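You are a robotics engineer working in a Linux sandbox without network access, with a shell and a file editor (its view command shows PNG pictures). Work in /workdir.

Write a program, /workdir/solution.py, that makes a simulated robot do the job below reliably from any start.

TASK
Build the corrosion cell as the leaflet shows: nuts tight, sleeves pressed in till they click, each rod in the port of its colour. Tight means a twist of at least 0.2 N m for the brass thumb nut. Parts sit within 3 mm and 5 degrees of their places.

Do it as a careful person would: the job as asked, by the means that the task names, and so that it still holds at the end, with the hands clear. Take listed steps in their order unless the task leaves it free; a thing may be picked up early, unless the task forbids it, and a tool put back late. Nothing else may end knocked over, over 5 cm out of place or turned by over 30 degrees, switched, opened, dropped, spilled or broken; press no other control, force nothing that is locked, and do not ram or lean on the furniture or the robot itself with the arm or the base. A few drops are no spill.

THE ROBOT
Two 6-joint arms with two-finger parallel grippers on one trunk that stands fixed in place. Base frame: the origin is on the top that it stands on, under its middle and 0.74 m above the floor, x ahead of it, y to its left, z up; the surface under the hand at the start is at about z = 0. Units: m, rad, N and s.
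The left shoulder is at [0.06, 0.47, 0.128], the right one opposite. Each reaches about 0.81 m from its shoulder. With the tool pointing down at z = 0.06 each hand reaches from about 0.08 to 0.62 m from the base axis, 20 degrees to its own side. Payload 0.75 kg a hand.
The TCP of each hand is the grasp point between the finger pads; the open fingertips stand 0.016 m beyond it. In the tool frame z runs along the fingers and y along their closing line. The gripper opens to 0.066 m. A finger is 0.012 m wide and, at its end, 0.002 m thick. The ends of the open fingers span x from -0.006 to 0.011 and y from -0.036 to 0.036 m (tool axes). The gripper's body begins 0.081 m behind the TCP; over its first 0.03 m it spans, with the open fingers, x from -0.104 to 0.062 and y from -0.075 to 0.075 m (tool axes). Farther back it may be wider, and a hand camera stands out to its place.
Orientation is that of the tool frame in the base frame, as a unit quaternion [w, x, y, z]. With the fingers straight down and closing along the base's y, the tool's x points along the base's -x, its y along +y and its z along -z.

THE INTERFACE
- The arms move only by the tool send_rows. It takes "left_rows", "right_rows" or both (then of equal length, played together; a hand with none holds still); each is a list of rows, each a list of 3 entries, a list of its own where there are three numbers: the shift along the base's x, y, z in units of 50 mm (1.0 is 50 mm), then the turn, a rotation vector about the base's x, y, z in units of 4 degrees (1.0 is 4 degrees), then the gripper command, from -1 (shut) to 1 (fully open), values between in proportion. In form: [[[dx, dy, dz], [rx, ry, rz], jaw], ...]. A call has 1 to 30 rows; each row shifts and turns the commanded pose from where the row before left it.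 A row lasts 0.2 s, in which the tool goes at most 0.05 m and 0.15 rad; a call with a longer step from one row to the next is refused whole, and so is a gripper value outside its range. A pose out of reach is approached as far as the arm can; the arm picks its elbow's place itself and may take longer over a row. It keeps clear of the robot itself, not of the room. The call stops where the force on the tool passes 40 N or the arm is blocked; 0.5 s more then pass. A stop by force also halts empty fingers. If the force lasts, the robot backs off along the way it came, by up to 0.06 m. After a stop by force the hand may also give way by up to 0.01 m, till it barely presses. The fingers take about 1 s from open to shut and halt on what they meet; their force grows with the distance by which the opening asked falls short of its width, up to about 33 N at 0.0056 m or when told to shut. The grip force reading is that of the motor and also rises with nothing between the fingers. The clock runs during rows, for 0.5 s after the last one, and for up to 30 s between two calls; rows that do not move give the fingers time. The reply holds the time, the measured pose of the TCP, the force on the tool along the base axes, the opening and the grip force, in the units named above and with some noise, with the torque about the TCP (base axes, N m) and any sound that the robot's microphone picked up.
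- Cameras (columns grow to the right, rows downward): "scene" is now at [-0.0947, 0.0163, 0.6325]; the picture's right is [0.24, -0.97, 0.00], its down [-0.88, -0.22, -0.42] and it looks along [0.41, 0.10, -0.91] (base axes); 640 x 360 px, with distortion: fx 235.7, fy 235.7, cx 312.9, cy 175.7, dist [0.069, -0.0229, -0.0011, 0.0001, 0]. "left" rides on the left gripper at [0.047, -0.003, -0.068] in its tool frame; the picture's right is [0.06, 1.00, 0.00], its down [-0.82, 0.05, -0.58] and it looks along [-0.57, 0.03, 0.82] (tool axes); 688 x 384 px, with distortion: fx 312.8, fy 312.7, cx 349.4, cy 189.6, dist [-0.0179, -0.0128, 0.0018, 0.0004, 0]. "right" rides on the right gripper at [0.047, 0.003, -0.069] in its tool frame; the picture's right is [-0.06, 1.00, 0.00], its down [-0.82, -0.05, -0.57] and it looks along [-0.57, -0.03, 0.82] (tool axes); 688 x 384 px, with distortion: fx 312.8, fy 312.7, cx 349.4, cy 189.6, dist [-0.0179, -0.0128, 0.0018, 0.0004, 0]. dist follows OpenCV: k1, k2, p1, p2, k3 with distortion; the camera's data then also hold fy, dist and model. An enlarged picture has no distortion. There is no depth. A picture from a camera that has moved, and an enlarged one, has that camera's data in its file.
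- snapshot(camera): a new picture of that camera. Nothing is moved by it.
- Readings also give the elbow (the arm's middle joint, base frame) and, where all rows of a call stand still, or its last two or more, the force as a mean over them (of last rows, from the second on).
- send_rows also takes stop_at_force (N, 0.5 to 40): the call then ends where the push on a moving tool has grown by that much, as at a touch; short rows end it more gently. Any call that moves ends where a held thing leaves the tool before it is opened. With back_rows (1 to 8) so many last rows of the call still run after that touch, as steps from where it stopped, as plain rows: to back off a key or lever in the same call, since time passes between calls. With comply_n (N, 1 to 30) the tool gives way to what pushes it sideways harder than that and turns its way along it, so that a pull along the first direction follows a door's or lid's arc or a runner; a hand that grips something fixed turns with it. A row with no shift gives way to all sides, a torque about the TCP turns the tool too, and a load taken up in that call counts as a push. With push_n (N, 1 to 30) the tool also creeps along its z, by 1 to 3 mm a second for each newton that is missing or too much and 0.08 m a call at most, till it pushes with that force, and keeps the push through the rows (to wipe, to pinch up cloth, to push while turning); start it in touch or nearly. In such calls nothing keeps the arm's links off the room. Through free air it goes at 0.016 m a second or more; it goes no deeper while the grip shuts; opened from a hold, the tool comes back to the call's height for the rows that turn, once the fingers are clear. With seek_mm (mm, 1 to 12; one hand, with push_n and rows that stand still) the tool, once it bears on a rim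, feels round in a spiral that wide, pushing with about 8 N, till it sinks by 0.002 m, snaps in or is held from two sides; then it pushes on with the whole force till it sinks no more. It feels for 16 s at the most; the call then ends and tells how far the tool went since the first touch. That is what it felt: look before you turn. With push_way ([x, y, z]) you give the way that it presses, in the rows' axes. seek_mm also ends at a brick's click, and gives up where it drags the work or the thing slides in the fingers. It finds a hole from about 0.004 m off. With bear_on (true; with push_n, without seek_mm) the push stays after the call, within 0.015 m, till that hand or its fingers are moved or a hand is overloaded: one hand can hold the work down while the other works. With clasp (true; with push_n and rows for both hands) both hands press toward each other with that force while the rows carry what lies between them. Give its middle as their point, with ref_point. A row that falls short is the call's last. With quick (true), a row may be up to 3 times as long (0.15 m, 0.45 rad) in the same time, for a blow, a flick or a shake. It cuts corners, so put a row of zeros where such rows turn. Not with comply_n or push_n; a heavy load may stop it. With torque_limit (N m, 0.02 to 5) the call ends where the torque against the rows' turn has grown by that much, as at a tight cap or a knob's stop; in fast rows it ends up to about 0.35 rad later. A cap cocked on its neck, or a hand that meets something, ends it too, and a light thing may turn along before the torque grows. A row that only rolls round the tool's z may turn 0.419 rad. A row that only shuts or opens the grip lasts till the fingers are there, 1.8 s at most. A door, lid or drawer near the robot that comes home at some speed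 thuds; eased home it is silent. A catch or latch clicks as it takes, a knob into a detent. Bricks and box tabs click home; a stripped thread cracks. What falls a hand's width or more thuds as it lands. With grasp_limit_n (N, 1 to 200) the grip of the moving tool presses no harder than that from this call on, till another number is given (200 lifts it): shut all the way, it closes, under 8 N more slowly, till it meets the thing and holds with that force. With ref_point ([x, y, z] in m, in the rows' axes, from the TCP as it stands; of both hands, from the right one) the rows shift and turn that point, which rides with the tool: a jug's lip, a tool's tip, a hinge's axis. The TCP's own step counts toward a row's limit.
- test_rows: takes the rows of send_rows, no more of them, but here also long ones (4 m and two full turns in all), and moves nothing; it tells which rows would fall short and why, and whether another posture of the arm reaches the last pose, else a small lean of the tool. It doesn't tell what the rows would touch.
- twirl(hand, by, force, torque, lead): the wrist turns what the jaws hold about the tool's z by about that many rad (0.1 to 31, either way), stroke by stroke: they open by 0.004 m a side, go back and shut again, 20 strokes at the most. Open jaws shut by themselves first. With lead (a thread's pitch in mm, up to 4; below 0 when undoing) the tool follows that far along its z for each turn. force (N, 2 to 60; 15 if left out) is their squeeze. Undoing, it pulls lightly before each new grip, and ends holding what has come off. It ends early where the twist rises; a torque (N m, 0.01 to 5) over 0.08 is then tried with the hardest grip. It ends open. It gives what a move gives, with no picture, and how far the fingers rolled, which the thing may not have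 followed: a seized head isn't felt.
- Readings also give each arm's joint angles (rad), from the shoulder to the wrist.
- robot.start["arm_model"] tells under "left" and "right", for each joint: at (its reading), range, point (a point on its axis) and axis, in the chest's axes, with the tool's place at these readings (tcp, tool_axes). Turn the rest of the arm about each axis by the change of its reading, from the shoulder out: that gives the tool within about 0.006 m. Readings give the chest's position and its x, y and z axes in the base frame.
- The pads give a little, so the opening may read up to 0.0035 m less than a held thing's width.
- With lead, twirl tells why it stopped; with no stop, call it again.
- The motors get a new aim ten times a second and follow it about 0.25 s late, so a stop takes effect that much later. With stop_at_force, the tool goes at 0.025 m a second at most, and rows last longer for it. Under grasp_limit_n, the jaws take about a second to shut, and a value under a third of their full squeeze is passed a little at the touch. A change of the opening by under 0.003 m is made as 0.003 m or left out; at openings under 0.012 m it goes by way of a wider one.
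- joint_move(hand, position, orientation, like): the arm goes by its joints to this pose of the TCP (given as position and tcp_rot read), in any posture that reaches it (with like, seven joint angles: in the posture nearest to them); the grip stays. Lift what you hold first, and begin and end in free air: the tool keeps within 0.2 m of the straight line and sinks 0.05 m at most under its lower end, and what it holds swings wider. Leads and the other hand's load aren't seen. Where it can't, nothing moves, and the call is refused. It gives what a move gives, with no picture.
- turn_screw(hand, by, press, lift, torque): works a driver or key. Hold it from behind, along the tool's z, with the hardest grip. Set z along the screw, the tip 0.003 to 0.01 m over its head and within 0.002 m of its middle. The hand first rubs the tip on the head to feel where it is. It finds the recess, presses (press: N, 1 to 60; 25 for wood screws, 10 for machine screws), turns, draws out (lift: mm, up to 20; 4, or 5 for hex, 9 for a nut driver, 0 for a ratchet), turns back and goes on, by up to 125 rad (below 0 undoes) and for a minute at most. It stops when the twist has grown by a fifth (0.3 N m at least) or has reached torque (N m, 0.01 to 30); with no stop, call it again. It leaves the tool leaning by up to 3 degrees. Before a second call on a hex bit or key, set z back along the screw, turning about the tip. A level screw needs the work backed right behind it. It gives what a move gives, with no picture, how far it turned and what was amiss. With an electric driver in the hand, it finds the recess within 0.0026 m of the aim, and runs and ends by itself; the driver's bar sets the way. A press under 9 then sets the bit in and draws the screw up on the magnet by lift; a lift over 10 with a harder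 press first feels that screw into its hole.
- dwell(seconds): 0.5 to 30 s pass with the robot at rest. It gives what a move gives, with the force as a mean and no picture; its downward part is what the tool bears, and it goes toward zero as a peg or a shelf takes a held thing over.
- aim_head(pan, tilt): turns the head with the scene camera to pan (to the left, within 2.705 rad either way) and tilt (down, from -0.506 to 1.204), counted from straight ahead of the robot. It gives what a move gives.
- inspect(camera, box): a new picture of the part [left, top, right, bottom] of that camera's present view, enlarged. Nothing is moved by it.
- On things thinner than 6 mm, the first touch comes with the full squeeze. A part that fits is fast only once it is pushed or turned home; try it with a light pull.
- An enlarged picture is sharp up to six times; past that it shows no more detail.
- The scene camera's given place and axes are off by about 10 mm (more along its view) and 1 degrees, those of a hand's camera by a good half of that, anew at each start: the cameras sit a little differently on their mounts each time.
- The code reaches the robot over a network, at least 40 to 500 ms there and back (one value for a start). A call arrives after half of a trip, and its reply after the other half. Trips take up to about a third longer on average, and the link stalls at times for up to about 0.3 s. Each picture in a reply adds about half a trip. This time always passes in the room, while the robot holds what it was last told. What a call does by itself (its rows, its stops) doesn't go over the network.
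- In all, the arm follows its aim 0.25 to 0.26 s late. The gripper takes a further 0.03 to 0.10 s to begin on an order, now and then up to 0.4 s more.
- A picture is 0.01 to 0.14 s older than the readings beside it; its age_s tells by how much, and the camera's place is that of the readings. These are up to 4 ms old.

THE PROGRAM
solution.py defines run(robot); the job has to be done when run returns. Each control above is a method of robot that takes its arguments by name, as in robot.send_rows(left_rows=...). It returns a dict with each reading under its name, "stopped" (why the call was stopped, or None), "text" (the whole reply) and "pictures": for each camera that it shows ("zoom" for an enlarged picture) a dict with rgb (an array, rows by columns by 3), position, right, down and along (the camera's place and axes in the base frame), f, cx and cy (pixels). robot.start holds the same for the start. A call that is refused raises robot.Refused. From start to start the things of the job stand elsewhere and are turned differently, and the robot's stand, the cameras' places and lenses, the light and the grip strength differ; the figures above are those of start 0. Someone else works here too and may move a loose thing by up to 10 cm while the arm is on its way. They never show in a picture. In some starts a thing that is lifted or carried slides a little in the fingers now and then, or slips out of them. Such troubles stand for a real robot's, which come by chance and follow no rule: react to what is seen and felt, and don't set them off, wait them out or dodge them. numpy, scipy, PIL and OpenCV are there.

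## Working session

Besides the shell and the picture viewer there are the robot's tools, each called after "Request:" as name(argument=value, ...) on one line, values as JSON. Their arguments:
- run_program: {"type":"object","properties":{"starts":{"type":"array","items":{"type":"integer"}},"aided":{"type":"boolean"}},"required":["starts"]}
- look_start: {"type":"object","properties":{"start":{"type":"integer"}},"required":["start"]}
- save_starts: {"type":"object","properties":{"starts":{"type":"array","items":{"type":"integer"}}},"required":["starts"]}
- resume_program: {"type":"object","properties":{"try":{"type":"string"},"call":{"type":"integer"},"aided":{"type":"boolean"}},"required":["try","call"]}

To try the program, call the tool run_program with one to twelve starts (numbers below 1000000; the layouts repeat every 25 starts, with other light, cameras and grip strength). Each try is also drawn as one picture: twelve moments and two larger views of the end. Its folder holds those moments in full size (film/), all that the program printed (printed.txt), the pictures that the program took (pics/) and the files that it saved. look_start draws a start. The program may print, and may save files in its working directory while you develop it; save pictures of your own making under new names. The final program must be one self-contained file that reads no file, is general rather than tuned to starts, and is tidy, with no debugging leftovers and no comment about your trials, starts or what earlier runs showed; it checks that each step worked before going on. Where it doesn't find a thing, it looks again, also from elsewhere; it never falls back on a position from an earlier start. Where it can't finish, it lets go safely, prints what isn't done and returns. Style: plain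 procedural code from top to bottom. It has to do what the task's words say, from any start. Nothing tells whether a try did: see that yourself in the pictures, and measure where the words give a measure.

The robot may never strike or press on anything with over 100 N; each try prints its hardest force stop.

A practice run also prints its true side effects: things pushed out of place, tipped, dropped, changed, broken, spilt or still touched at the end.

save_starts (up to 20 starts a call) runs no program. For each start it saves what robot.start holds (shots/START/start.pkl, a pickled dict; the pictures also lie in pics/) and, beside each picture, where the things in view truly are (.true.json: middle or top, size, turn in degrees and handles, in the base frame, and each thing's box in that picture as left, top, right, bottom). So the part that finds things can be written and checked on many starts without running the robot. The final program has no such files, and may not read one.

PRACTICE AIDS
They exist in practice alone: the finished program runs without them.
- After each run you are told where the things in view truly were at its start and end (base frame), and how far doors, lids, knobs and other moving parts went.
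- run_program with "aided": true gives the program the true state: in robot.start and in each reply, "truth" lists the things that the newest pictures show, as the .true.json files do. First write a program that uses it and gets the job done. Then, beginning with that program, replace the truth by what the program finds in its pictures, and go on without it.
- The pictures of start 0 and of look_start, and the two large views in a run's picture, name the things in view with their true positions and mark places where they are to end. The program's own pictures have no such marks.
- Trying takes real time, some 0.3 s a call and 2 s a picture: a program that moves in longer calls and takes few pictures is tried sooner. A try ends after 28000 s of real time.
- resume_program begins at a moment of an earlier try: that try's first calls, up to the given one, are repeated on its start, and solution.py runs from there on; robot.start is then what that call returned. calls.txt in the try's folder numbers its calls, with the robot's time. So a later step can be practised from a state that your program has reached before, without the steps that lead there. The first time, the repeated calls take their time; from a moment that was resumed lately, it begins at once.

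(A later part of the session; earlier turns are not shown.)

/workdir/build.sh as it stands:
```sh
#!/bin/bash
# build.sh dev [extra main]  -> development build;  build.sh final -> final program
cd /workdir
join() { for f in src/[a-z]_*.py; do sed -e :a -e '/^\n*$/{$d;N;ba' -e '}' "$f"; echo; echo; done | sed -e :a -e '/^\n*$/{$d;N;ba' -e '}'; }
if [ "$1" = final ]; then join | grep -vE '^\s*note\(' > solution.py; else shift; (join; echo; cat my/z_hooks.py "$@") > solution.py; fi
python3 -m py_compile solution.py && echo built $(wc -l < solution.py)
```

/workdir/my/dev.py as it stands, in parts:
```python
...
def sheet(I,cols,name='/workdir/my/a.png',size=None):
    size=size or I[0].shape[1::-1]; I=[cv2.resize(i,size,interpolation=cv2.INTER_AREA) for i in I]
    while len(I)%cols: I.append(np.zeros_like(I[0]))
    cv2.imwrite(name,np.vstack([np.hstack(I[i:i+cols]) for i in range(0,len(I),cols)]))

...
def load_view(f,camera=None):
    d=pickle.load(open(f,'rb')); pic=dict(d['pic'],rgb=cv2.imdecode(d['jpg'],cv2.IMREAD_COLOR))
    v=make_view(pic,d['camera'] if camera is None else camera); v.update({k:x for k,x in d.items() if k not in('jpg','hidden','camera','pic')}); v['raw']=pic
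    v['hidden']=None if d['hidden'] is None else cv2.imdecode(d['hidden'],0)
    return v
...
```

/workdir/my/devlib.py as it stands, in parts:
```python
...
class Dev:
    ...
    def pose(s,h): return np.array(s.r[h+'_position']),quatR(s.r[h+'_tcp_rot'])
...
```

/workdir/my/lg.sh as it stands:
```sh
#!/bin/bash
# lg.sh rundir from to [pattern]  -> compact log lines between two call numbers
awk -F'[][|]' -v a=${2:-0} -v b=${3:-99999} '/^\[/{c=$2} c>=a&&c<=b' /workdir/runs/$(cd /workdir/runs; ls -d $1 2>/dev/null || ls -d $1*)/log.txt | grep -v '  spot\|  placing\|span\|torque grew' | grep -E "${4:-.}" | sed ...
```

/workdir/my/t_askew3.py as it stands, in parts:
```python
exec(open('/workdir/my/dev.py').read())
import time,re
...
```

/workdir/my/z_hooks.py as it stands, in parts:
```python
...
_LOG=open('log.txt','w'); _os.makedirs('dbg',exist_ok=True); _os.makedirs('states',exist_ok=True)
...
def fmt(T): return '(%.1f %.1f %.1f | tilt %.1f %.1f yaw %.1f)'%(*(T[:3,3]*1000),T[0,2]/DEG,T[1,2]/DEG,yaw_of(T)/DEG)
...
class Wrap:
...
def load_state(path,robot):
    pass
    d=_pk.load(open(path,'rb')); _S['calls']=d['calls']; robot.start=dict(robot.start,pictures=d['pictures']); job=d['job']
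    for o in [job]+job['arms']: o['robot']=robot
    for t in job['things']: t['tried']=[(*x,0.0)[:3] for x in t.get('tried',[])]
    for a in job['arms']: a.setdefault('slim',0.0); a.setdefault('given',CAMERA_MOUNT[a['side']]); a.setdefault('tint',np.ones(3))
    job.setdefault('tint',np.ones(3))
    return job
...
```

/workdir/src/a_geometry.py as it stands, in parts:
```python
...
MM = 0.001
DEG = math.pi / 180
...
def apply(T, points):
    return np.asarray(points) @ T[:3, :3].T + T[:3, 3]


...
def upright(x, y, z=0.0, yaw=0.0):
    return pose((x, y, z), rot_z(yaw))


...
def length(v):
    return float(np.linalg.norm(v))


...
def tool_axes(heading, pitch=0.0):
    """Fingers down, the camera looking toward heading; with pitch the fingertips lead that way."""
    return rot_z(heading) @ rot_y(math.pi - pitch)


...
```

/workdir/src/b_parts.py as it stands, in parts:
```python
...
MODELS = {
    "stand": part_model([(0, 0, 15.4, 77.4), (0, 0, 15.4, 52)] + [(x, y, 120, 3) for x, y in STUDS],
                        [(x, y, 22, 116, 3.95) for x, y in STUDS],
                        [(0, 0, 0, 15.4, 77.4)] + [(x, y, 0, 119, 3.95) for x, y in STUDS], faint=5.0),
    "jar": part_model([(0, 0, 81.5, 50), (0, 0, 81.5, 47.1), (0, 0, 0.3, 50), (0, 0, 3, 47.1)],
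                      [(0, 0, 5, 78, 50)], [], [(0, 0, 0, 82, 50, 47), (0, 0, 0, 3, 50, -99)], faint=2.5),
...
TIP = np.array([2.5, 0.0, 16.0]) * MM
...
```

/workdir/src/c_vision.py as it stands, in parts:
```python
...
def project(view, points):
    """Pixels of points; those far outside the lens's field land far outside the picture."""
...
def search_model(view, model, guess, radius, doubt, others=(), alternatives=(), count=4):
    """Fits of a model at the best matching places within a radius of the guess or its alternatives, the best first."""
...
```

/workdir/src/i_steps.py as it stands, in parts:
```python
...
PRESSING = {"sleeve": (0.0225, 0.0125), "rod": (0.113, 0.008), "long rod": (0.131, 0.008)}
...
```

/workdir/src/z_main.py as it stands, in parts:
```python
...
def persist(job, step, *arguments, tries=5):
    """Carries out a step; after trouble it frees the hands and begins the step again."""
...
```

```bash
cd /workdir && ./build.sh final && md5sum solution.py; W=170 my/lg.sh 067_start49 0 9999 'STEP|TROUBLE|snap|pop|force on|passed' | cut -c1-150 | sed -n 14,70p
```

```text
built 2538
9fc4802d098034492e8b3d4a666e9585  solution.py
350 STEP run_down [] 
385 STEP run_down [] 
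429 STEP snug_down [] 
446 STEP snug_down [] 
464 STEP snug_down [] 
484 STEP tighten [] 
503 STEP tighten [] 
521 STEP tighten [] 
537 STEP install_next ['sleeve'] 
580 STEP install_next ['sleeve'] 
605 STEP install_next ['sleeve'] 
634 > send_rows F [-5.7, -6.6, 19.8] w 0.0198 | heard: snap
639 STEP install_next ['sleeve'] 
661 > send_rows F [0.7, 1.4, 9.0] w 0.0198 | heard: snap
666 STEP install_next ['sleeve'] 
697 > send_rows F [-4.1, 5.8, 14.2] w 0.0198 | heard: snap
702 STEP install_next ['sleeve'] 
733 STEP press_home [] 
744 > send_rows F [-3.6, 8.7, 6.2] w 0.0128 | heard: snap
747 STEP press_home [] 
762 > send_rows F [-4.0, 5.8, 22.2] w 0.0128 | heard: snap
764 STEP press_home [] 
783 > send_rows F [-3.7, 5.3, 0.3] w 0.0128 | stops so far: 1, the hardest at 40 N / stopped in row 2 (left hand): the force on the tool passed its li
785 STEP press_home [] 
801 STEP press_home [] 
818 STEP press_home [] 
835 > send_rows F [-6.1, 9.1, -3.8] w 0.0128 | stops so far: 2, the hardest at 40 N / stopped in row 2 (left hand): the force on the tool passed its l
837 STEP press_home [] 
856 STEP press_home [] 
874 STEP press_home [] 
891 > send_rows F [-2.2, 4.1, -0.1] w 0.0128 | stops so far: 3, the hardest at 40 N / stopped in row 2 (left hand): the force on the tool passed its l
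893 STEP press_home [] 
911 STEP install_next ['green rod'] 
944 STEP install_next ['red rod'] 
998 STEP install_next ['red rod'] 
1030 STEP install_next ['yellow rod'] 
1065 STEP install_next ['blue rod'] 
1095 STEP install_next ['purple rod'] 
1131 STEP press_home [] 
1144 > send_rows F [-1.8, 3.2, 19.7] w 0.0074 | heard: snap / stops so far: 3, the hardest at 40 N
1147 STEP clear_the_hands [] 
```

```bash
cd /workdir && W=150 my/lg.sh 067_start49 702 802 'STEP|UPRIGHT|press|seated|PLAN|entered|snap' | cut -c1-130; echo ...; W=150 my/lg.sh 067_start49 1131 1147 'STEP|UPRIGHT|press|snap' | cut -c1-130
```

```text
702 seated sleeve [0.22 0.06 1.11]
702 STEP install_next ['sleeve'] 
702 PLAN sleeve None None inf 0
702 PLAN RESCUE sleeve (494.5 -29.9 0 | 0 0.0 -0.0) inf None
702 PLAN RESCUE sleeve (494.5 -29.9 0 | 0 0.0 -0.0) inf None
702 PLAN RESCUE sleeve (494.5 -29.9 0 | 0 0.0 -0.0) inf None
702 PLAN sleeve None None inf 1
702 PLAN RESCUE sleeve (494.5 -29.9 0 | 0 0.0 -0.0) inf None
702 PLAN RESCUE sleeve (494.5 -29.9 0 | 0 0.0 -0.0) inf None
702 PLAN RESCUE sleeve (494.5 -29.9 0 | 0 0.0 -0.0) inf None
702 PLAN sleeve right [110. 30.] 10.10944770366419 2
733 seated sleeve [-0.01 0.18 0.65]
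733 STEP press_home [] 
733 UPRIGHT sleeve left -23.74131776267811 10.5 3.78499922077438
743 press 9 [-1.16 0.91 0.18] [ 4.2 -4.7 10.4] 0.0128
744 > send_rows F [-3.6, 8.7, 6.2] w 0.0128 | heard: snap
744 press 12 [-0.29 1.13 0.13] [-3.6 8.7 6.2] 0.0128
747 STEP press_home [] 
747 UPRIGHT sleeve left -46.88680230002195 0 0.859841967612765
756 press 9 [ 0.52 -1.34 0.36] [ 0.1 -0.2 7.2] 0.0128
757 press 12 [ 0.05 -0.53 0.13] [-3.3 5.5 6.9] 0.0128
758 press 15 [ 0.21 -0.8 1.07] [-1.8 1.6 11.8] 0.0128
759 press 18 [ 0.21 -0.8 1.07] [-1.5 4.2 16.2] 0.0128
760 press 21 [-0.06 -0.96 1.07] [-2.2 3.9 16.5] 0.0128
761 press 24 [-0.2 -0.71 -0.55] [-4.5 7.6 20.1] 0.0128
762 > send_rows F [-4.0, 5.8, 22.2] w 0.0128 | heard: snap
762 press 27 [ 0.11 -1.24 -1.26] [-4. 5.8 22.2] 0.0128
764 STEP press_home [] 
764 UPRIGHT sleeve left -56.14050453901264 7.499999999999999 2.369989733935158
774 press 9 [-0.8 1.63 0.58] [ 2.1 -2.8 7.9] 0.0128
775 press 12 [-1.07 2.08 -0.01] [ 6.8 -10.1 16.5] 0.0128
776 press 15 [-1.11 2.15 0.12] [-5. 6.1 9.9] 0.0128
777 press 18 [-1.33 2.53 -0.6 ] [ 6.7 -11.3 21.1] 0.0128
778 press 21 [-1.33 2.52 0.58] [ 9.2 -14.8 23.4] 0.0128
779 press 24 [-1.77 2.67 -0.18] [-4.1 5.8 16. ] 0.0128
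780 press 27 [-1.66 2.48 -0.01] [-5.4 5.8 18.5] 0.0128
781 press 30 [-1.53 2.26 0.48] [ 0. -1.6 26.9] 0.0128
782 press 33 [-0.31 2.94 -0.38] [ 1.6 -3.1 31. ] 0.0128
785 STEP press_home [] 
785 UPRIGHT sleeve left -56.16459348984513 7.499999999999999 2.3689842554435114
793 press 9 [-0.02 1.25 1.37] [ 2.7 -4.2 8.8] 0.0128
794 press 12 [-1. 2.31 -0.2 ] [ 0.7 -3.1 8.5] 0.0128
795 press 15 [-1.28 2.78 0.37] [ 7.6 -11.1 17.9] 0.0128
796 press 18 [-1.26 2.73 0.24] [ 7.7 -11.1 19.7] 0.0128
797 press 21 [-1.26 2.74 0.63] [ 0. 0.2 16.8] 0.0128
798 press 24 [-1.24 2.71 -0.22] [ 4.9 -8. 23.8] 0.0128
799 press 27 [-1.66 2.81 -0.26] [ 9.9 -16.4 31.2] 0.0128
801 STEP press_home [] 
801 UPRIGHT sleeve left -23.860267669146275 10.5 3.777796620705673
...
1131 STEP press_home [] 
1131 UPRIGHT green rod left -56.09883878426555 9.0 2.565963860587553
1139 press 9 [0.03 0.78 1.31] [-3.3 4.6 3.4] 0.0074
1140 press 12 [0.39 0.18 0.93] [ 2.1 -4.8 13.3] 0.0074
1141 press 15 [-0.67 1.37 0.14] [-4.2 6.8 9.6] 0.0074
1142 press 18 [-0.81 1.6 0.3 ] [-1.3 2. 14.9] 0.0074
1143 press 21 [0.44 2.23 0.65] [ 3.6 -6.5 22.8] 0.0074
1144 > send_rows F [-1.8, 3.2, 19.7] w 0.0074 | heard: snap / stops so far: 3, the hardest at 40 N
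1144 press 24 [-0.61 1.25 0.68] [-1.8 3.2 19.7] 0.0074
1147 STEP clear_the_hands [] 
```

```bash
cd /workdir && cat > my/press_stats.py <<'E'
import glob,re,sys
import numpy as np
rows=[]
for d in sorted(sum([glob.glob(f'runs/{b}_start*') for b in sys.argv[1:]],[])):
    try: L=open(d+'/log.txt').read().split('\n')
    except FileNotFoundError: continue
    cur=None; ns=0
    for l in L:
        m=re.match(r'\[(\d+)\|',l)
        if not m: continue
        c=int(m.group(1)); t=l[l.index(']')+2:]
        if t.startswith('STEP'):
            if cur and cur['p']: rows.append(cur)
            cur=None
            if 'press_home' in t or "'sleeve'" in t:
                cur=dict(d=d[5:],c=c,how='tips' if 'press_home' in t else 'grip',p=[],snap=False,stop=False,pitch=None,what='sleeve')
        elif cur is not None:
            if t.startswith('UPRIGHT'):
                w=t.split(); cur['pitch']=float(w[-2]); cur['head']=float(w[-3]); cur['side']=w[-4]; cur['what']=' '.join(w[1:-4])
            if t.startswith('press '):
                v=[float(x) for x in re.findall(r'-?\d+\.?\d*(?:e-?\d+)?',t)]; cur['p'].append(v)
            if 'heard' in t and 'snap' in t: cur['snap']=True
            if 'passed its' in t: cur['stop']=True
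    if cur and cur['p']: rows.append(cur)
for how in('grip','tips'):
    R=[r for r in rows if r['how']==how]
    print(how,len(R),'clicked',sum(r['snap'] for r in R),'cmd force pct',np.percentile([r['p'][-1][0] for r in R if r['snap']],[10,50,75,90,97,100]))
for r in rows:
    if r['how']=='tips' and (not r['snap'] or r['what']!='sleeve' or r['p'][-1][0]>=27) or r['how']=='grip' and not r['snap'] and r['p'][-1][0]>=30:
        p=r['p'][-1]; print(r['d'],r['c'],r['how'],r['what'],r.get('side'),r.get('head') and round(r['head']),r['pitch'] and round(r['pitch'],1),'snap' if r['snap'] else 'NO','STOP' if r['stop'] else '',p[:7])
E
python3 my/press_stats.py 055 057 058 059 065 067 | cut -c1-150; tail -22 runs/066_start49/calls.txt | tr '\n' ';'
```

```text
grip 317 clicked 312 cmd force pct [15. 21. 24. 27. 30. 33.]
tips 41 clicked 33 cmd force pct [15.   21.   24.   27.   30.12 33.  ]
055_start31 687 tips sleeve left -44 0.0 snap  [30.0, 1.43, -1.52, -1.06, -2.0, 5.0, 25.0]
055_start37 1189 grip sleeve None None None NO  [30.0, -2.59, 6.42, -4.59, 3.2, -12.5, 28.3]
057_start177 577 grip sleeve None None None NO  [30.0, -1.18, -2.09, -0.08, 9.9, 24.9, 29.7]
057_start177 641 tips sleeve right 78 0.0 snap  [27.0, 0.22, -0.67, 0.37, 7.2, 10.4, 26.5]
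058_start237 724 tips sleeve right 284 0.0 snap  [33.0, 0.16, -0.55, 0.51, 4.0, 5.7, 34.9]
059_start252 685 tips sleeve right 56 0.0 snap  [27.0, -1.37, -0.27, 0.65, 1.3, 1.2, 26.8]
067_start277 703 tips sleeve right 57 0.0 snap  [27.0, -0.68, 0.66, 0.39, 4.0, 5.7, 29.1]
067_start49 747 tips sleeve left -47 0.0 snap  [27.0, 0.11, -1.24, -1.26, -4.0, 5.8, 22.2]
067_start49 764 tips sleeve left -56 7.5 NO STOP [33.0, -0.31, 2.94, -0.38, 1.6, -3.1, 31.0]
067_start49 785 tips sleeve left -56 7.5 NO  [27.0, -1.66, 2.81, -0.26, 9.9, -16.4, 31.2]
067_start49 801 tips sleeve left -24 10.5 NO  [24.0, 0.12, 0.24, 0.29, 15.0, -18.9, 30.7]
067_start49 818 tips sleeve left -47 0.0 NO STOP [27.0, 0.16, 1.65, -0.99, -2.3, 2.5, 23.0]
067_start49 837 tips sleeve left 67 0.0 NO  [30.0, -0.31, 0.05, 0.2, 8.4, -11.2, 35.8]
067_start49 856 tips sleeve right 387 0.0 NO  [33.0, -0.51, -0.44, 1.13, -0.6, -1.0, 37.5]
067_start49 874 tips sleeve left -56 7.5 NO STOP [24.0, -0.64, 0.4, -0.88, 5.7, -7.8, 29.9]
067_start49 893 tips sleeve right 283 0.0 NO  [30.0, -0.42, -0.17, 1.39, 6.3, 8.9, 38.0]
067_start49 1131 tips green rod left -56 9.0 snap  [24.0, -0.61, 1.25, 0.68, -1.8, 3.2, 19.7]
1075 2222.8 s send_rows;1076 2229.4 s send_rows;1077 2229.8 s inspect;1078 2232.1 s send_rows;1079 2234.1 s send_rows;1080 2235.6 s send_rows;1081 2237.0 s send_rows;1082 2238.5 s send_rows;1083 2239.9 s send_rows;1084 2242.6 s send_rows;1085 2243.9 s send_rows;1086 2245.1 s send_rows;1087 2246.4 s send_rows;1088 2247.7 s send_rows;1089 2248.9 s send_rows;1090 2250.2 s send_rows;1091 2252.3 s send_rows;1092 2254.8 s send_rows;1093 2256.2 s send_rows;1094 2257.5 s send_rows;1095 2258.9 s send_rows;1096 2265.1 s send_rows;
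```

```bash
cd /workdir && grep -n "TIP\b\|FINGER_EDGES\|STIFFNESS\|def tool_axes" src/a_*.py src/b_*.py src/c_*.py src/d_*.py src/e_*.py | cut -c1-220; grep -n "^FINGER_EDGES" -A5 src/*.py | cut -c1-200; grep -n "def tool_axes" -A6 src/*.py | cut -c1-200; grep -n '"sleeve"' src/b_parts.py | cut -c1-220; grep -n "def clicks" -A6 src/*.py | cut -c1-200; ls runs/067_start49/states | sort -n | tr '\n' ' '; cat my/dev.py | head -20
```

```text
src/a_geometry.py:160:def tool_axes(heading, pitch=0.0):
src/b_parts.py:158:TIP = np.array([2.5, 0.0, 16.0]) * MM
src/b_parts.py:159:FINGER_EDGES = np.array([[(7.5, 1.73, 16), (14.91, 17.79, -20)], [(7.5, -0.08, 16), (-2.5, -0.08, 16)],
src/d_motion.py:6:STIFFNESS = np.array([43, 240, 210, 10, 30, 9])     # of the joints, in N m/rad
src/e_look.py:61:    lines = [(edge + (0, opening / 2, 0)) * (1, s, 1) for s in (1, -1) for edge in FINGER_EDGES]
src/b_parts.py:159:FINGER_EDGES = np.array([[(7.5, 1.73, 16), (14.91, 17.79, -20)], [(7.5, -0.08, 16), (-2.5, -0.08, 16)],
src/b_parts.py-160-                         [(-2.5, -0.08, 16), (-18.71, 4.6, -30)]]) * MM
src/b_parts.py-161-ROBOT_FEET = [(0, 0, 0, 0.03, 0.055, -1), (0, 0, 0, 0.13, 0.045, -1)] + [
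src/b_parts.py-162-    (x, y, 0, top, radius, -1) for x, y, _ in SHOULDER.values() for top, radius in ((0.02, 0.112), (0.16, 0.062))]
src/b_parts.py-163-MAST = (pose((-0.08, 0, 0.36), rot_y(-0.31)), (0.035, 0.035, 0.3))
src/b_parts.py-164-SURROUNDINGS = [(pose(middle), (1.0, 1.0, 0.25)) for middle in ((0, 1.64, 0), (0, -1.64, 0), (-1.18, 0, 0))]
src/a_geometry.py:160:def tool_axes(heading, pitch=0.0):
src/a_geometry.py-161-    """Fingers down, the camera looking toward heading; with pitch the fingertips lead that way."""
src/a_geometry.py-162-    return rot_z(heading) @ rot_y(math.pi - pitch)
src/a_geometry.py-163-
src/a_geometry.py-164-
src/a_geometry.py-165-def bearing(side, p):
src/a_geometry.py-166-    return math.atan2(p[1] - SHOULDER[side][1], p[0] - SHOULDER[side][0])
12:SMALL = ("nut", "sleeve", "rod", "long rod")
57:    "sleeve": part_model([(0, 0, 22.4, 10.45), (0, 0, 22.1, 4.3), (0, 0, 9.3, 10.45), (0, 0, 0.5, 6.7),
72:        "sleeve": (17, 5, 0, 21, 35, 40, 52, 9, 1), "rod": (106, 7, 0, 16, 28, 55, 101, 87, 1),
124:    kinds = ["leaflet", "rack", "stand", "jar", "gasket", "lid"] + ["nut"] * len(STUDS) + ["sleeve"] * len(PORTS)
src/d_motion.py:33:def clicks(arm):
src/d_motion.py-34-    """How many push fits have been heard to click home and not to pop out again."""
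src/d_motion.py-35-    return len(arm["sounds"]) - 2 * arm["sounds"].count("pop")
src/d_motion.py-36-
src/d_motion.py-37-
src/d_motion.py-38-def encoders(arm):
src/d_motion.py-39-    """The angles of the arm's six joints as its last move left them."""
0.pkl 9.pkl 75.pkl 108.pkl 129.pkl 152.pkl 184.pkl 220.pkl 233.pkl 291.pkl 320.pkl 350.pkl 385.pkl 429.pkl 446.pkl 464.pkl 484.pkl 503.pkl 521.pkl 537.pkl 580.pkl 605.pkl 639.pkl 666.pkl 702.pkl 733.pkl 747.pkl 764.pkl 785.pkl 801.pkl 818.pkl 837.pkl 856.pkl 874.pkl 893.pkl 911.pkl 944.pkl 998.pkl 1030.pkl 1065.pkl 1095.pkl 1131.pkl 1147.pkl import sys,pickle,glob,os
for f in sorted(glob.glob('/workdir/src/[a-z]_*.py')): exec(compile(open(f).read(),f,'exec'))
np.set_printoptions(precision=2,suppress=True,linewidth=200)
def draw(view,items,sc=1,gamma=1.0):
    im=(255*(np.clip(view['rgb'][:,:,::-1],0,255)/255)**gamma).astype(np.uint8); im=cv2.resize(im,None,fx=sc,fy=sc,interpolation=cv2.INTER_CUBIC)
    for k,it in enumerate(items):
        P=apply(it[1],outline(it[0],it[1],view,it[2] if len(it)>2 else (),spacing=6)[0]) if isinstance(it,tuple) else it
        for u in project(view,P):
            if abs(u).max()<3000: cv2.circle(im,tuple(int(v) for v in ((u+0.5)*sc-0.5)*8),6,[(255,0,255),(0,255,255),(255,255,0)][k%3],-1,cv2.LINE_AA,3)
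    return im
def sheet(I,cols,name='/workdir/my/a.png',size=None):
    size=size or I[0].shape[1::-1]; I=[cv2.resize(i,size,interpolation=cv2.INTER_AREA) for i in I]
    while len(I)%cols: I.append(np.zeros_like(I[0]))
    cv2.imwrite(name,np.vstack([np.hstack(I[i:i+cols]) for i in range(0,len(I),cols)]))

def fmt(T): return '(%.1f %.1f %.1f | tilt %.2f %.2f yaw %.2f)'%(*(T[:3,3]*1000),T[0,2]/DEG,T[1,2]/DEG,yaw_of(T)/DEG)
def load_view(f,camera=None):
    d=pickle.load(open(f,'rb')); pic=dict(d['pic'],rgb=cv2.imdecode(d['jpg'],cv2.IMREAD_COLOR))
    v=make_view(pic,d['camera'] if camera is None else camera); v.update({k:x for k,x in d.items() if k not in('jpg','hidden','camera','pic')}); v['raw']=pic
    v['hidden']=None if d['hidden'] is None else cv2.imdecode(d['hidden'],0)
```

```bash
cd /workdir && cat > my/y10.py <<'E'
SHIFT=5
def fingertips_on(part, heading, pitch):
    R = tool_axes(heading, pitch)
    corner = TIP + (SHIFT * MM * min(1, pitch / (3 * DEG)), 0, 0)
    return pose(apply(part["pose"], (0, 0, PRESSING[part["kind"]][0])) - R @ corner, R)
def run(robot):
    robot=Wrap(robot)
    job=load_state('/workdir/runs/067_start49/states/764.pkl',robot)
    s=[t for t in job['things'] if t['kind']=='sleeve' and not t['fast']]
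    print([fmt(t['seat']) for t in s])
    persist(job,press_home,s[0],tries=1)
    print('fast',s[0]['fast'])
    _LOG.flush(); print(''.join(l[:110].rstrip()+'\n' for l in open('log.txt') if 'press' in l or 'UPRIGHT' in l))
E
./build.sh dev my/y10.py
```

```text
built 2660
```

Request:
resume_program(try="067_start49", call=764, aided=true)

```text
start 49: the program ran to its end; ended at 1692 s after 17 calls; force stops 0; side effects: none; picture: runs/068_start49/film.png
truly, at the start (base frame, m): cell stand middle [0.358, 0.002, 0.06], turned -92.0 degrees; glass jar middle [0.151, 0.08, 0.041], turned 5.0 degrees; orange rim gasket middle [0.366, 0.177, 0.006], turned 12.0 degrees; white cell lid middle [0.335, 0.407, 0.014], turned -81.0 degrees; green specimen rod middle [0.461, -0.306, 0.077], turned -89.0 degrees; purple gas tube middle [0.463, -0.398, 0.068], turned -89.0 degrees; red graphite rod middle [0.46, -0.168, 0.068], turned -89.0 degrees; red graphite rod middle [0.462, -0.352, 0.068], turned -89.0 degrees; blue reference electrode middle [0.461, -0.26, 0.068], turned -89.0 degrees; yellow temperature probe middle [0.46, -0.214, 0.068], turned -89.0 degrees; brass thumb nut middle [0.564, -0.235, 0.008], turned 26.0 degrees; brass thumb nut middle [0.128, -0.137, 0.008], turned -155.0 degrees; brass thumb nut middle [0.266, -0.176, 0.008], turned 170.0 degrees; black port sleeve middle [0.477, -0.018, 0.012], turned 116.0 degrees; black port sleeve middle [0.301, -0.43, 0.012], turned -22.0 degrees; black port sleeve middle [0.381, -0.176, 0.012], turned 87.0 degrees
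truly, at the end (base frame, m): cell stand middle [0.364, 0.0, 0.06], turned -97.0 degrees; glass jar middle [0.365, 0.0, 0.05], turned 70.0 degrees; orange rim gasket middle [0.365, 0.0, 0.088], turned -37.0 degrees; white cell lid middle [0.364, 0.0, 0.108], turned -97.0 degrees; green specimen rod middle [0.461, -0.306, 0.077], turned -89.0 degrees; purple gas tube middle [0.463, -0.398, 0.068], turned -89.0 degrees; red graphite rod middle [0.46, -0.168, 0.068], turned -89.0 degrees; red graphite rod middle [0.462, -0.352, 0.068], turned -89.0 degrees; blue reference electrode middle [0.461, -0.26, 0.068], turned -89.0 degrees; yellow temperature probe middle [0.46, -0.214, 0.068], turned -89.0 degrees; brass thumb nut middle [0.321, -0.048, 0.111], turned -134.0 degrees; brass thumb nut middle [0.334, 0.058, 0.111], turned 161.0 degrees; brass thumb nut middle [0.429, -0.008, 0.111], turned -121.0 degrees; black port sleeve middle [0.364, 0.0, 0.125], turned 57.0 degrees; black port sleeve middle [0.37, -0.032, 0.107], turned -91.0 degrees; black port sleeve middle [0.34, 0.023, 0.107], turned 153.0 degrees
['(0.0 0.0 114.2 | tilt 0.0 0.0 yaw -50.0)']
fast True
[764|0|1627] STEP press_home []
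[764|0|1627] UPRIGHT sleeve left -56.14050453901264 7.499999999999999 2.503844478315295
[773|1680|1643] press 9 [-1.09 -0.49 -0.52] [-5.   7.4  4.4] 0.0128
[774|1681|1647] press 12 [-0.35 -0.05 -0.52] [ 0.7 -1.4 11.9] 0.0128
[775|1682|1650] press 15 [-1.23  0.83 -0.49] [-1.6  2.3 13.5] 0.0128
[776|1683|1655] press 18 [-0.89  0.27 -1.04] [-3.3  7.9 13.9] 0.0128
[777|1685|1659] press 21 [-1.02  0.48 -1.53] [-1.1  1.3 21.2] 0.0128
[778|1686|1663] press 24 [-0.66 -0.12 -1.11] [  7.3 -10.4  26.9] 0.0128
```

```bash
cd /workdir && sed -i 's/^SHIFT=5/SHIFT=0/' my/y10.py && ./build.sh dev my/y10.py
```

```text
built 2660
```

Request:
resume_program(try="067_start49", call=764, aided=true)

```text
start 49: the program ran to its end; ended at 1692 s after 17 calls; force stops 0; side effects: none; picture: runs/069_start49/film.png
truly, at the start (base frame, m): cell stand middle [0.358, 0.002, 0.06], turned -92.0 degrees; glass jar middle [0.151, 0.08, 0.041], turned 5.0 degrees; orange rim gasket middle [0.366, 0.177, 0.006], turned 12.0 degrees; white cell lid middle [0.335, 0.407, 0.014], turned -81.0 degrees; green specimen rod middle [0.461, -0.306, 0.077], turned -89.0 degrees; purple gas tube middle [0.463, -0.398, 0.068], turned -89.0 degrees; red graphite rod middle [0.46, -0.168, 0.068], turned -89.0 degrees; red graphite rod middle [0.462, -0.352, 0.068], turned -89.0 degrees; blue reference electrode middle [0.461, -0.26, 0.068], turned -89.0 degrees; yellow temperature probe middle [0.46, -0.214, 0.068], turned -89.0 degrees; brass thumb nut middle [0.564, -0.235, 0.008], turned 26.0 degrees; brass thumb nut middle [0.128, -0.137, 0.008], turned -155.0 degrees; brass thumb nut middle [0.266, -0.176, 0.008], turned 170.0 degrees; black port sleeve middle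 [0.477, -0.018, 0.012], turned 116.0 degrees; black port sleeve middle [0.301, -0.43, 0.012], turned -22.0 degrees; black port sleeve middle [0.381, -0.176, 0.012], turned 87.0 degrees
truly, at the end (base frame, m): cell stand middle [0.364, 0.0, 0.06], turned -97.0 degrees; glass jar middle [0.365, 0.0, 0.05], turned 70.0 degrees; white cell lid middle [0.364, 0.0, 0.108], turned -97.0 degrees; green specimen rod middle [0.461, -0.306, 0.077], turned -89.0 degrees; purple gas tube middle [0.463, -0.398, 0.068], turned -89.0 degrees; red graphite rod middle [0.46, -0.168, 0.068], turned -89.0 degrees; red graphite rod middle [0.462, -0.352, 0.068], turned -89.0 degrees; blue reference electrode middle [0.461, -0.26, 0.068], turned -89.0 degrees; yellow temperature probe middle [0.46, -0.214, 0.068], turned -89.0 degrees; brass thumb nut middle [0.321, -0.048, 0.111], turned -134.0 degrees; brass thumb nut middle [0.334, 0.058, 0.111], turned 161.0 degrees; brass thumb nut middle [0.429, -0.008, 0.111], turned -121.0 degrees; black port sleeve middle [0.364, 0.0, 0.125], turned 56.0 degrees; black port sleeve middle [0.37, -0.032, 0.107], turned -91.0 degrees; black port sleeve middle [0.34, 0.023, 0.107], turned 153.0 degrees; black port sleeve middle [0.335, -0.016, 0.107], turned -35.0 degrees
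['(0.0 0.0 114.2 | tilt 0.0 0.0 yaw -50.0)']
fast True
[764|0|0] STEP press_home []
[764|0|1] UPRIGHT sleeve left -56.14050453901264 7.499999999999999 2.369989733935158
[774|1681|17] press 9 [ 0.39 -1.92  1.09] [  6.6 -11.4  15.4] 0.0128
[775|1683|21] press 12 [ 0.24 -1.66  1.05] [  6.2 -10.6  16.3] 0.0128
[776|1684|25] press 15 [-0.49 -0.42 -0.06] [-2.   5.1 12. ] 0.0128
[777|1685|29] press 18 [-0.2  -0.9   0.08] [ 2.8 -5.9 19.3] 0.0128
[778|1686|33] press 21 [-0.15  0.09 -0.56] [ 0.4 -0.5 20.5] 0.0128
[779|1688|37] press 24 [ 0.05 -0.85 -0.84] [ 0.2 -0.3 18.2] 0.0128
```

```bash
cd /workdir && cat > my/y10.py <<'E'
SHIFT=0
def fingertips_on(part, heading, pitch):
    R = tool_axes(heading, pitch)
    corner = TIP + (SHIFT * MM * min(1, pitch / (3 * DEG)), 0, 0)
    return pose(apply(part["pose"], (0, 0, PRESSING[part["kind"]][0])) - R @ corner, R)
def run(robot):
    global SHIFT
    robot=Wrap(robot)
    job=load_state('/workdir/runs/067_start49/states/764.pkl',robot)
    s=[t for t in job['things'] if t['kind']=='sleeve' and not t['fast']]
    for SHIFT in (-3.5,-2.5,5,5):
        persist(job,press_home,s[0],tries=1)
        print('shift',SHIFT,'fast',s[0]['fast'])
        if s[0]['fast']: break
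    _LOG.flush(); print(''.join(l[l.index(']')+2:90].rstrip()+'\n' for l in open('log.txt') if '] press' in l))
E
./build.sh dev my/y10.py
```

```text
built 2662
```

Request:
resume_program(try="067_start49", call=764, aided=true)

```text
start 49: the program ran to its end; ended at 1691 s after 16 calls; force stops 0; side effects: none; picture: runs/070_start49/film.png
truly, at the start (base frame, m): cell stand middle [0.358, 0.002, 0.06], turned -92.0 degrees; glass jar middle [0.151, 0.08, 0.041], turned 5.0 degrees; orange rim gasket middle [0.366, 0.177, 0.006], turned 12.0 degrees; white cell lid middle [0.335, 0.407, 0.014], turned -81.0 degrees; green specimen rod middle [0.461, -0.306, 0.077], turned -89.0 degrees; purple gas tube middle [0.463, -0.398, 0.068], turned -89.0 degrees; red graphite rod middle [0.46, -0.168, 0.068], turned -89.0 degrees; red graphite rod middle [0.462, -0.352, 0.068], turned -89.0 degrees; blue reference electrode middle [0.461, -0.26, 0.068], turned -89.0 degrees; yellow temperature probe middle [0.46, -0.214, 0.068], turned -89.0 degrees; brass thumb nut middle [0.564, -0.235, 0.008], turned 26.0 degrees; brass thumb nut middle [0.128, -0.137, 0.008], turned -155.0 degrees; brass thumb nut middle [0.266, -0.176, 0.008], turned 170.0 degrees; black port sleeve middle [0.477, -0.018, 0.012], turned 116.0 degrees; black port sleeve middle [0.301, -0.43, 0.012], turned -22.0 degrees; black port sleeve middle [0.381, -0.176, 0.012], turned 87.0 degrees
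truly, at the end (base frame, m): cell stand middle [0.364, 0.0, 0.06], turned -97.0 degrees; glass jar middle [0.365, 0.0, 0.05], turned 70.0 degrees; white cell lid middle [0.364, 0.0, 0.108], turned -97.0 degrees; green specimen rod middle [0.461, -0.306, 0.077], turned -89.0 degrees; purple gas tube middle [0.463, -0.398, 0.068], turned -89.0 degrees; red graphite rod middle [0.46, -0.168, 0.068], turned -89.0 degrees; red graphite rod middle [0.462, -0.352, 0.068], turned -89.0 degrees; blue reference electrode middle [0.461, -0.26, 0.068], turned -89.0 degrees; yellow temperature probe middle [0.46, -0.214, 0.068], turned -89.0 degrees; brass thumb nut middle [0.321, -0.048, 0.111], turned -134.0 degrees; brass thumb nut middle [0.334, 0.058, 0.111], turned 161.0 degrees; brass thumb nut middle [0.429, -0.008, 0.111], turned -121.0 degrees; black port sleeve middle [0.364, 0.0, 0.125], turned 56.0 degrees; black port sleeve middle [0.37, -0.032, 0.107], turned -91.0 degrees; black port sleeve middle [0.34, 0.023, 0.107], turned 153.0 degrees; black port sleeve middle [0.335, -0.016, 0.107], turned -35.0 degrees
shift -3.5 fast True
press 9 [-0.47 -0.7   0.98] [-7.6 12.   1.6] 0.0128
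press 12 [-0.67 -0.35 -0.9 ] [-6.3 10.5  5.2] 0.0128
press 15 [-0.53 -0.59  0.37] [ 5.2 -7.8 17.7] 0.0128
press 18 [-0.53 -0.59  0.37] [ 3.  -4.6 19.4] 0.0128
press 21 [-0.59 -0.48 -0.24] [ 0.9 -1.1 19.8] 0.0128
press 24 [-0.26 -1.05 -0.64] [ 10.3 -16.1  28.3] 0.0128
```

```bash
cd /workdir && grep -nE '^\[(7[0-9][0-9]|87[0-9]|88[0-9]|9[1-4][0-9])\|' runs/067_start49/log.txt | grep -E '#[0-9]+' | cut -c1-170 | head -24; ls runs/067_start49/dbg | grep jpg | sed -n '/^1[0-9][0-9]_/p' | tr '\n' ' ' | cut -c1-200
```

```text
568:[701|1510|1779] measure lid #138 (381.5 -9.3 93.5 | tilt 0.0 0.1 yaw -8.8) 0.96 was (381.6 -9.3 93.7 | tilt 0.0 0.0 yaw -8.8) TRUE 364 0 z 94..122 yaw -97.0
569:[702|1510|1780] measure sleeve #139 (396.5 20.3 95.6 | tilt 0.1 0.1 yaw -53.8) 0.96 was (396.3 20.2 94.5 | tilt 0.0 0.0 yaw -53.8) TRUE 340 23 z 96..119 yaw 153.0
582:[706|1557|1872] lie sleeve #140 [494.52 -29.87   0.  ] (493.6 -28.2 0.9 | tilt 0.3 -0.5 yaw 0.0) tilt 1 evidence 109 share 0.81 TRUE 477 -18 z 0..23 yaw 116.0
583:[707|1557|1874] measure sleeve #141 (493.7 -28.5 1.1 | tilt 0.1 -0.1 yaw -0.0) 0.85 was (494.5 -29.9 0.0 | tilt 0.0 0.0 yaw -0.0) TRUE 477 -18 z 0..23 yaw 116.0
585:[714|1570|1882] measure sleeve #142 (493.8 -28.9 0.8 | tilt 0.1 -0.1 yaw -0.0) 0.69 was (493.7 -28.5 1.1 | tilt 0.0 0.0 yaw -0.0) TRUE 477 -18 z 0..23 yaw 116.0
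587:[717|1575|1886] load sleeve #143 0.69 [ 0.56  0.16 -1.05 -0.43 -0.5  -0.  ] (495.2 -31.3 43.9 | tilt 0.4 -0.2 yaw 0.0) TRUE 478 -20 z 42..66 yaw 115.0
588:[719|1581|1894] load sleeve #144 0.73 [-0.37 -0.03  0.56 -0.01 -0.23  0.  ] (380.9 -3.6 157.4 | tilt 0.7 -0.1 yaw -59.2) TRUE 363 5 z 157..180 yaw 56.0
589:[720|1581|1896] measure lid #145 (382.1 -8.8 93.9 | tilt -0.1 -0.1 yaw -8.8) 0.96 was (381.5 -9.3 93.5 | tilt 0.0 0.0 yaw -8.8) TRUE 364 0 z 94..122 yaw -97.0
590:[723|1587|1901] load sleeve #146 0.70 [ 0.25  0.02 -0.37  0.   -0.02 -0.  ] (383.3 -8.1 132.0 | tilt -0.7 -0.8 yaw -59.0) TRUE 366 1 z 131..154 yaw 56.0
597:[732|1602|1928] measure lid #147 (382.2 -8.8 93.7 | tilt -0.1 -0.1 yaw -8.6) 0.99 was (382.1 -8.8 93.9 | tilt 0.0 0.0 yaw -8.8) TRUE 364 0 z 94..122 yaw -97.0
598:[733|1602|1930] measure sleeve #148 (382.2 -8.6 114.6 | tilt -0.1 -0.2 yaw -58.6) 0.90 was (382.2 -8.8 113.9 | tilt 0.0 0.0 yaw -58.6) TRUE 365 0 z 114..137 yaw 56.0
602:[736|1617|1939] measure lid #149 (381.2 -9.7 93.8 | tilt -0.1 -0.1 yaw -8.7) 0.97 was (382.2 -8.8 93.7 | tilt 0.0 0.0 yaw -8.6) TRUE 364 0 z 94..122 yaw -97.0
609:[749|1640|1971] measure lid #150 (381.5 -9.2 93.7 | tilt -0.1 0.0 yaw -8.8) 1.00 was (381.2 -9.7 93.8 | tilt 0.0 0.0 yaw -8.7) TRUE 364 0 z 94..122 yaw -97.0
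621:[766|1667|2021] measure lid #151 (381.3 -9.3 93.7 | tilt -0.1 0.2 yaw -8.8) 0.99 was (381.5 -9.2 93.7 | tilt 0.0 0.0 yaw -8.8) TRUE 364 0 z 94..122 yaw -97.0
635:[789|1702|2081] measure lid #152 (381.1 -9.3 93.7 | tilt -0.1 0.2 yaw -8.8) 0.99 was (381.3 -9.3 93.7 | tilt 0.0 0.0 yaw -8.8) TRUE 364 0 z 94..122 yaw -97.0
693:[877|1864|2335] measure lid #157 (381.1 -9.0 93.9 | tilt -0.1 0.1 yaw -8.7) 0.99 was (382.1 -8.7 93.5 | tilt 0.0 0.0 yaw -8.7) TRUE 364 0 z 94..122 yaw -97.0
716:[913|1931|2447] measure green rod #159 (473.4 -317.4 6.7 | tilt -0.2 -0.1 yaw 0.0) 0.69 was (468.0 -315.0 6.0 | tilt 0.0 0.0 yaw 0.0) TRUE 461 -306 z 6..147 yaw -89.0
718:[919|1939|2453] measure green rod #160 (473.6 -317.4 6.4 | tilt -0.2 -0.1 yaw 0.0) 0.89 was (473.4 -317.4 6.7 | tilt -0.2 -0.1 yaw 0.0) TRUE 461 -306 z 6..147 yaw -89
720:[922|1944|2458] load long rod #161 0.95 [-0.38 -0.21 -0.82  0.01  0.02  0.  ] (473.8 -318.1 62.5 | tilt -0.3 -0.1 yaw -0.2) TRUE 461 -306 z 62..203 yaw -89.0
721:[925|1953|2467] load long rod #162 0.88 [-0.05 -0.04  0.18  0.01  0.05 -0.  ] (379.4 -13.4 142.5 | tilt 0.6 0.9 yaw 146.5) TRUE 363 -4 z 142..283 yaw 57.0
722:[926|1953|2468] measure lid #163 (381.2 -7.8 93.7 | tilt 0.0 0.0 yaw -8.6) 0.98 was (382.2 -9.1 93.6 | tilt 0.0 0.0 yaw -8.8) TRUE 364 0 z 94..122 yaw -97.0
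723:[929|1958|2473] load long rod #164 0.87 [-0.08  0.02  0.14  0.05  0.17  0.  ] (380.0 -10.7 141.8 | tilt -0.2 0.0 yaw 146.5) TRUE 363 -2 z 141..283 yaw 57.0
732:[943|1984|2517] measure lid #165 (381.6 -7.9 93.7 | tilt 0.1 0.1 yaw -8.6) 0.99 was (381.2 -7.8 93.7 | tilt 0.0 0.0 yaw -8.6) TRUE 364 0 z 94..122 yaw -97.0
733:[944|1984|2518] measure green rod #166 (381.2 -7.9 32.7 | tilt 0.1 -0.0 yaw 146.4) 0.91 was (381.6 -7.9 30.7 | tilt 0.0 0.0 yaw 146.4) TRUE 364 1 z 32..173 yaw 58.0
100_load_sleeve.jpg 101_load_sleeve.jpg 102_lid.jpg 103_sleeve.jpg 104_lie_sleeve.jpg 105_sleeve.jpg 106_sleeve.jpg 107_load_sleeve.jpg 108_load_sleeve.jpg 109_lid.jpg 110_load_sleeve.jpg 111_lid.jpg 
```

```bash
cd /workdir && cat > my/t_crop.py <<'E'
exec(open('/workdir/my/dev.py').read())
I=[]
for n in (148,151,152,157,163):
    v=load_view(glob.glob('/workdir/runs/067_start49/dbg/%03d_*.pkl'%n)[0])
    c=project(v,np.array([[0.3815,-0.009,0.125]]))[0]; e=length(project(v,np.array([[0.3815+0.024,-0.009,0.125]]))[0]-c)
    r=int(max(e,40)*1.2)
    im=cv2.getRectSubPix(np.clip(v['raw']['rgb'],0,255).astype(np.uint8),(2*r,2*r),(float(c[0]),float(c[1])))
    im=(255*(im[:,:,::-1]/255)**0.6).astype(np.uint8); im=cv2.resize(im,(300,300),interpolation=cv2.INTER_CUBIC)
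    cv2.putText(im,str(n),(5,20),0,0.6,(0,255,255),1); I.append(im)
    g=upright(0.3815,-0.009,0.1146,0.0)
    T,share,_=search_model(v,MODELS['sleeve'],g,0.004,[0.003,0.003,0.0015,0.06,0.06,0],())[0]
    print(n,fmt(T),round(share,2))
sheet(I,5)
E
python3 my/t_crop.py
```

```text
148 (382.2 -8.6 114.6 | tilt -0.27 -0.39 yaw 0.00) 0.8
151 (381.2 -8.8 113.6 | tilt 1.80 -2.19 yaw -0.00) 0.89
152 (380.9 -9.3 114.6 | tilt -0.18 0.28 yaw 0.00) 0.83
157 (380.7 -8.6 113.8 | tilt 1.37 -2.45 yaw -0.00) 0.84
163 (377.5 -9.0 114.6 | tilt 0.00 0.00 yaw 0.00) 0.0
```

View /workdir/my/a.png

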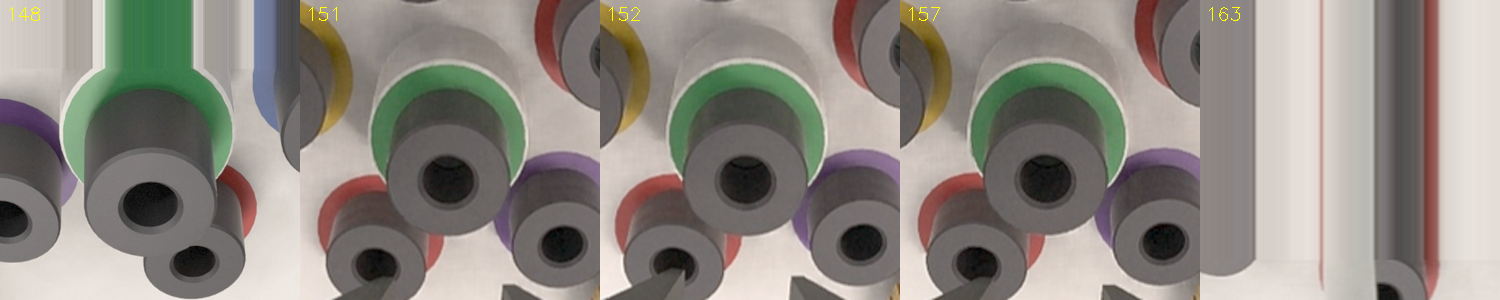

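```bash
cd /workdir && W=150 my/lg.sh 067_start49 874 892 'press' | cut -c1-90; grep -h 'measure lid' runs/068_start49/log.txt runs/069_start49/log.txt runs/070_start49/log.txt | cut -c1-90; sed -i 's/for SHIFT in (-3.5,-2.5,5,5)/for SHIFT in (-6,-4.5,-3,5,5)/' my/y10.py && ./build.sh dev my/y10.py
```

```text
874 STEP press_home [] 
885 press 9 [ 0.27 -1.14 0.2 ] [ 4.6 -8.1 13.1] 0.0128
886 press 12 [-0.35 -0.09 0.05] [ 1.1 -1.1 13.3] 0.0128
887 press 15 [-0.51 0.17 0.01] [ 5. -6.1 17.4] 0.0128
888 press 18 [-0.64 0.4 -0.88] [ 2.1 -2.7 20.5] 0.0128
889 press 21 [-0.66 0.43 -0.02] [ 0.7 -0.6 21.8] 0.0128
890 press 24 [-0.64 0.4 -0.88] [ 5.7 -7.8 29.9] 0.0128
[766|1667|1631] measure lid #1 (381.5 -9.3 94.0 | tilt -0.1 0.2 yaw -8.7) 0.99 was (381.5 
[766|1668|4] measure lid #1 (381.5 -9.2 94.0 | tilt -0.1 0.2 yaw -8.8) 0.98 was (381.5 -9.
[766|1667|4] measure lid #1 (381.5 -9.2 93.9 | tilt -0.1 0.2 yaw -8.8) 0.99 was (381.5 -9.
built 2662
```

Request:
resume_program(try="067_start49", call=764, aided=true)

```text
start 49: the program ran to its end; ended at 1741 s after 49 calls; force stops 2, the hardest at 40 N; side effects: none; picture: runs/071_start49/film.png
truly, at the start (base frame, m): cell stand middle [0.358, 0.002, 0.06], turned -92.0 degrees; glass jar middle [0.151, 0.08, 0.041], turned 5.0 degrees; orange rim gasket middle [0.366, 0.177, 0.006], turned 12.0 degrees; white cell lid middle [0.335, 0.407, 0.014], turned -81.0 degrees; green specimen rod middle [0.461, -0.306, 0.077], turned -89.0 degrees; purple gas tube middle [0.463, -0.398, 0.068], turned -89.0 degrees; red graphite rod middle [0.46, -0.168, 0.068], turned -89.0 degrees; red graphite rod middle [0.462, -0.352, 0.068], turned -89.0 degrees; blue reference electrode middle [0.461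, -0.26, 0.068], turned -89.0 degrees; yellow temperature probe middle [0.46, -0.214, 0.068], turned -89.0 degrees; brass thumb nut middle [0.564, -0.235, 0.008], turned 26.0 degrees; brass thumb nut middle [0.128, -0.137, 0.008], turned -155.0 degrees; brass thumb nut middle [0.266, -0.176, 0.008], turned 170.0 degrees; black port sleeve middle [0.477, -0.018, 0.012], turned 116.0 degrees; black port sleeve middle [0.301, -0.43, 0.012], turned -22.0 degrees; black port sleeve middle [0.381, -0.176, 0.012], turned 87.0 degrees
truly, at the end (base frame, m): cell stand middle [0.364, 0.0, 0.06], turned -97.0 degrees; glass jar middle [0.365, 0.0, 0.05], turned 70.0 degrees; white cell lid middle [0.364, 0.0, 0.108], turned -97.0 degrees; green specimen rod middle [0.461, -0.306, 0.077], turned -89.0 degrees; purple gas tube middle [0.463, -0.398, 0.068], turned -89.0 degrees; red graphite rod middle [0.46, -0.168, 0.068], turned -89.0 degrees; red graphite rod middle [0.462, -0.352, 0.068], turned -89.0 degrees; blue reference electrode middle [0.461, -0.26, 0.068], turned -89.0 degrees; yellow temperature probe middle [0.46, -0.214, 0.068], turned -89.0 degrees; brass thumb nut middle [0.321, -0.048, 0.111], turned -134.0 degrees; brass thumb nut middle [0.334, 0.058, 0.111], turned 161.0 degrees; brass thumb nut middle [0.429, -0.008, 0.111], turned -121.0 degrees; black port sleeve middle [0.364, 0.0, 0.125], turned 51.0 degrees; black port sleeve middle [0.37, -0.032, 0.107], turned -91.0 degrees; black port sleeve middle [0.34, 0.023, 0.107], turned 153.0 degrees; black port sleeve middle [0.335, -0.016, 0.107], turned -35.0 degrees
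shift -6 fast False
shift -4.5 fast False
shift -3 fast True
press 9 [-1.9   0.75 -0.16] [-4.4  7.3  1.9] 0.0128
press 12 [-3.06  0.   -0.23] [-0.9  2.   7.3] 0.0128
press 15 [-3.06  0.   -0.23] [ 4.1 -7.  15.6] 0.0128
press 18 [-3.32  0.45 -0.43] [  6.5 -10.8  20.4] 0.0128
press 21 [-3.32  0.44 -0.04] [ 0.7 -1.2 19.2] 0.0128
press 24 [-3.32  0.45 -0.43] [-5.5  8.  17.6] 0.0128
press 27 [-3.59  0.29 -0.43] [ 2.3 -3.5 25.8] 0.0128
press 9 [ 0.03 -0.53  1.04] [ 2.7 -3.5  6.6] 0.0128
press 12 [-0.28 -0.01  1.37] [  6.7 -11.   14.9] 0.0128
press 15 [-0.28 -0.01  1.37] [ 3.3 -4.8 15.2] 0.0128
press 18 [-0.48  0.33  0.19] [ 0.9 -2.5 14.2] 0.0128
press 21 [-0.81  0.29  0.39] [-2.7  6.4 14.2] 0.0128
press 24 [-0.68  0.06  0.88] [ 5.4 -7.2 23.7] 0.0128
press 27 [-0.66  0.03  0.42] [  8.1 -11.9  29.9] 0.0128
press 9 [-0.34  1.04  1.25] [-3.   6.2  3.4] 0.0128
press 12 [-1.69  2.14  0.03] [-6.7  9.9  3.3] 0.0128
press 15 [-1.87  2.44  0.46] [-5.5  9.6  8.7] 0.0128
press 18 [-1.75  2.23  0.17] [-4.3  5.4 13. ] 0.0128
press 21 [-1.88  2.45 -0.32] [ 0.3 -0.2 16.9] 0.0128
press 24 [-0.71  1.67 -0.66] [  8.3 -13.9  25.8] 0.0128
```

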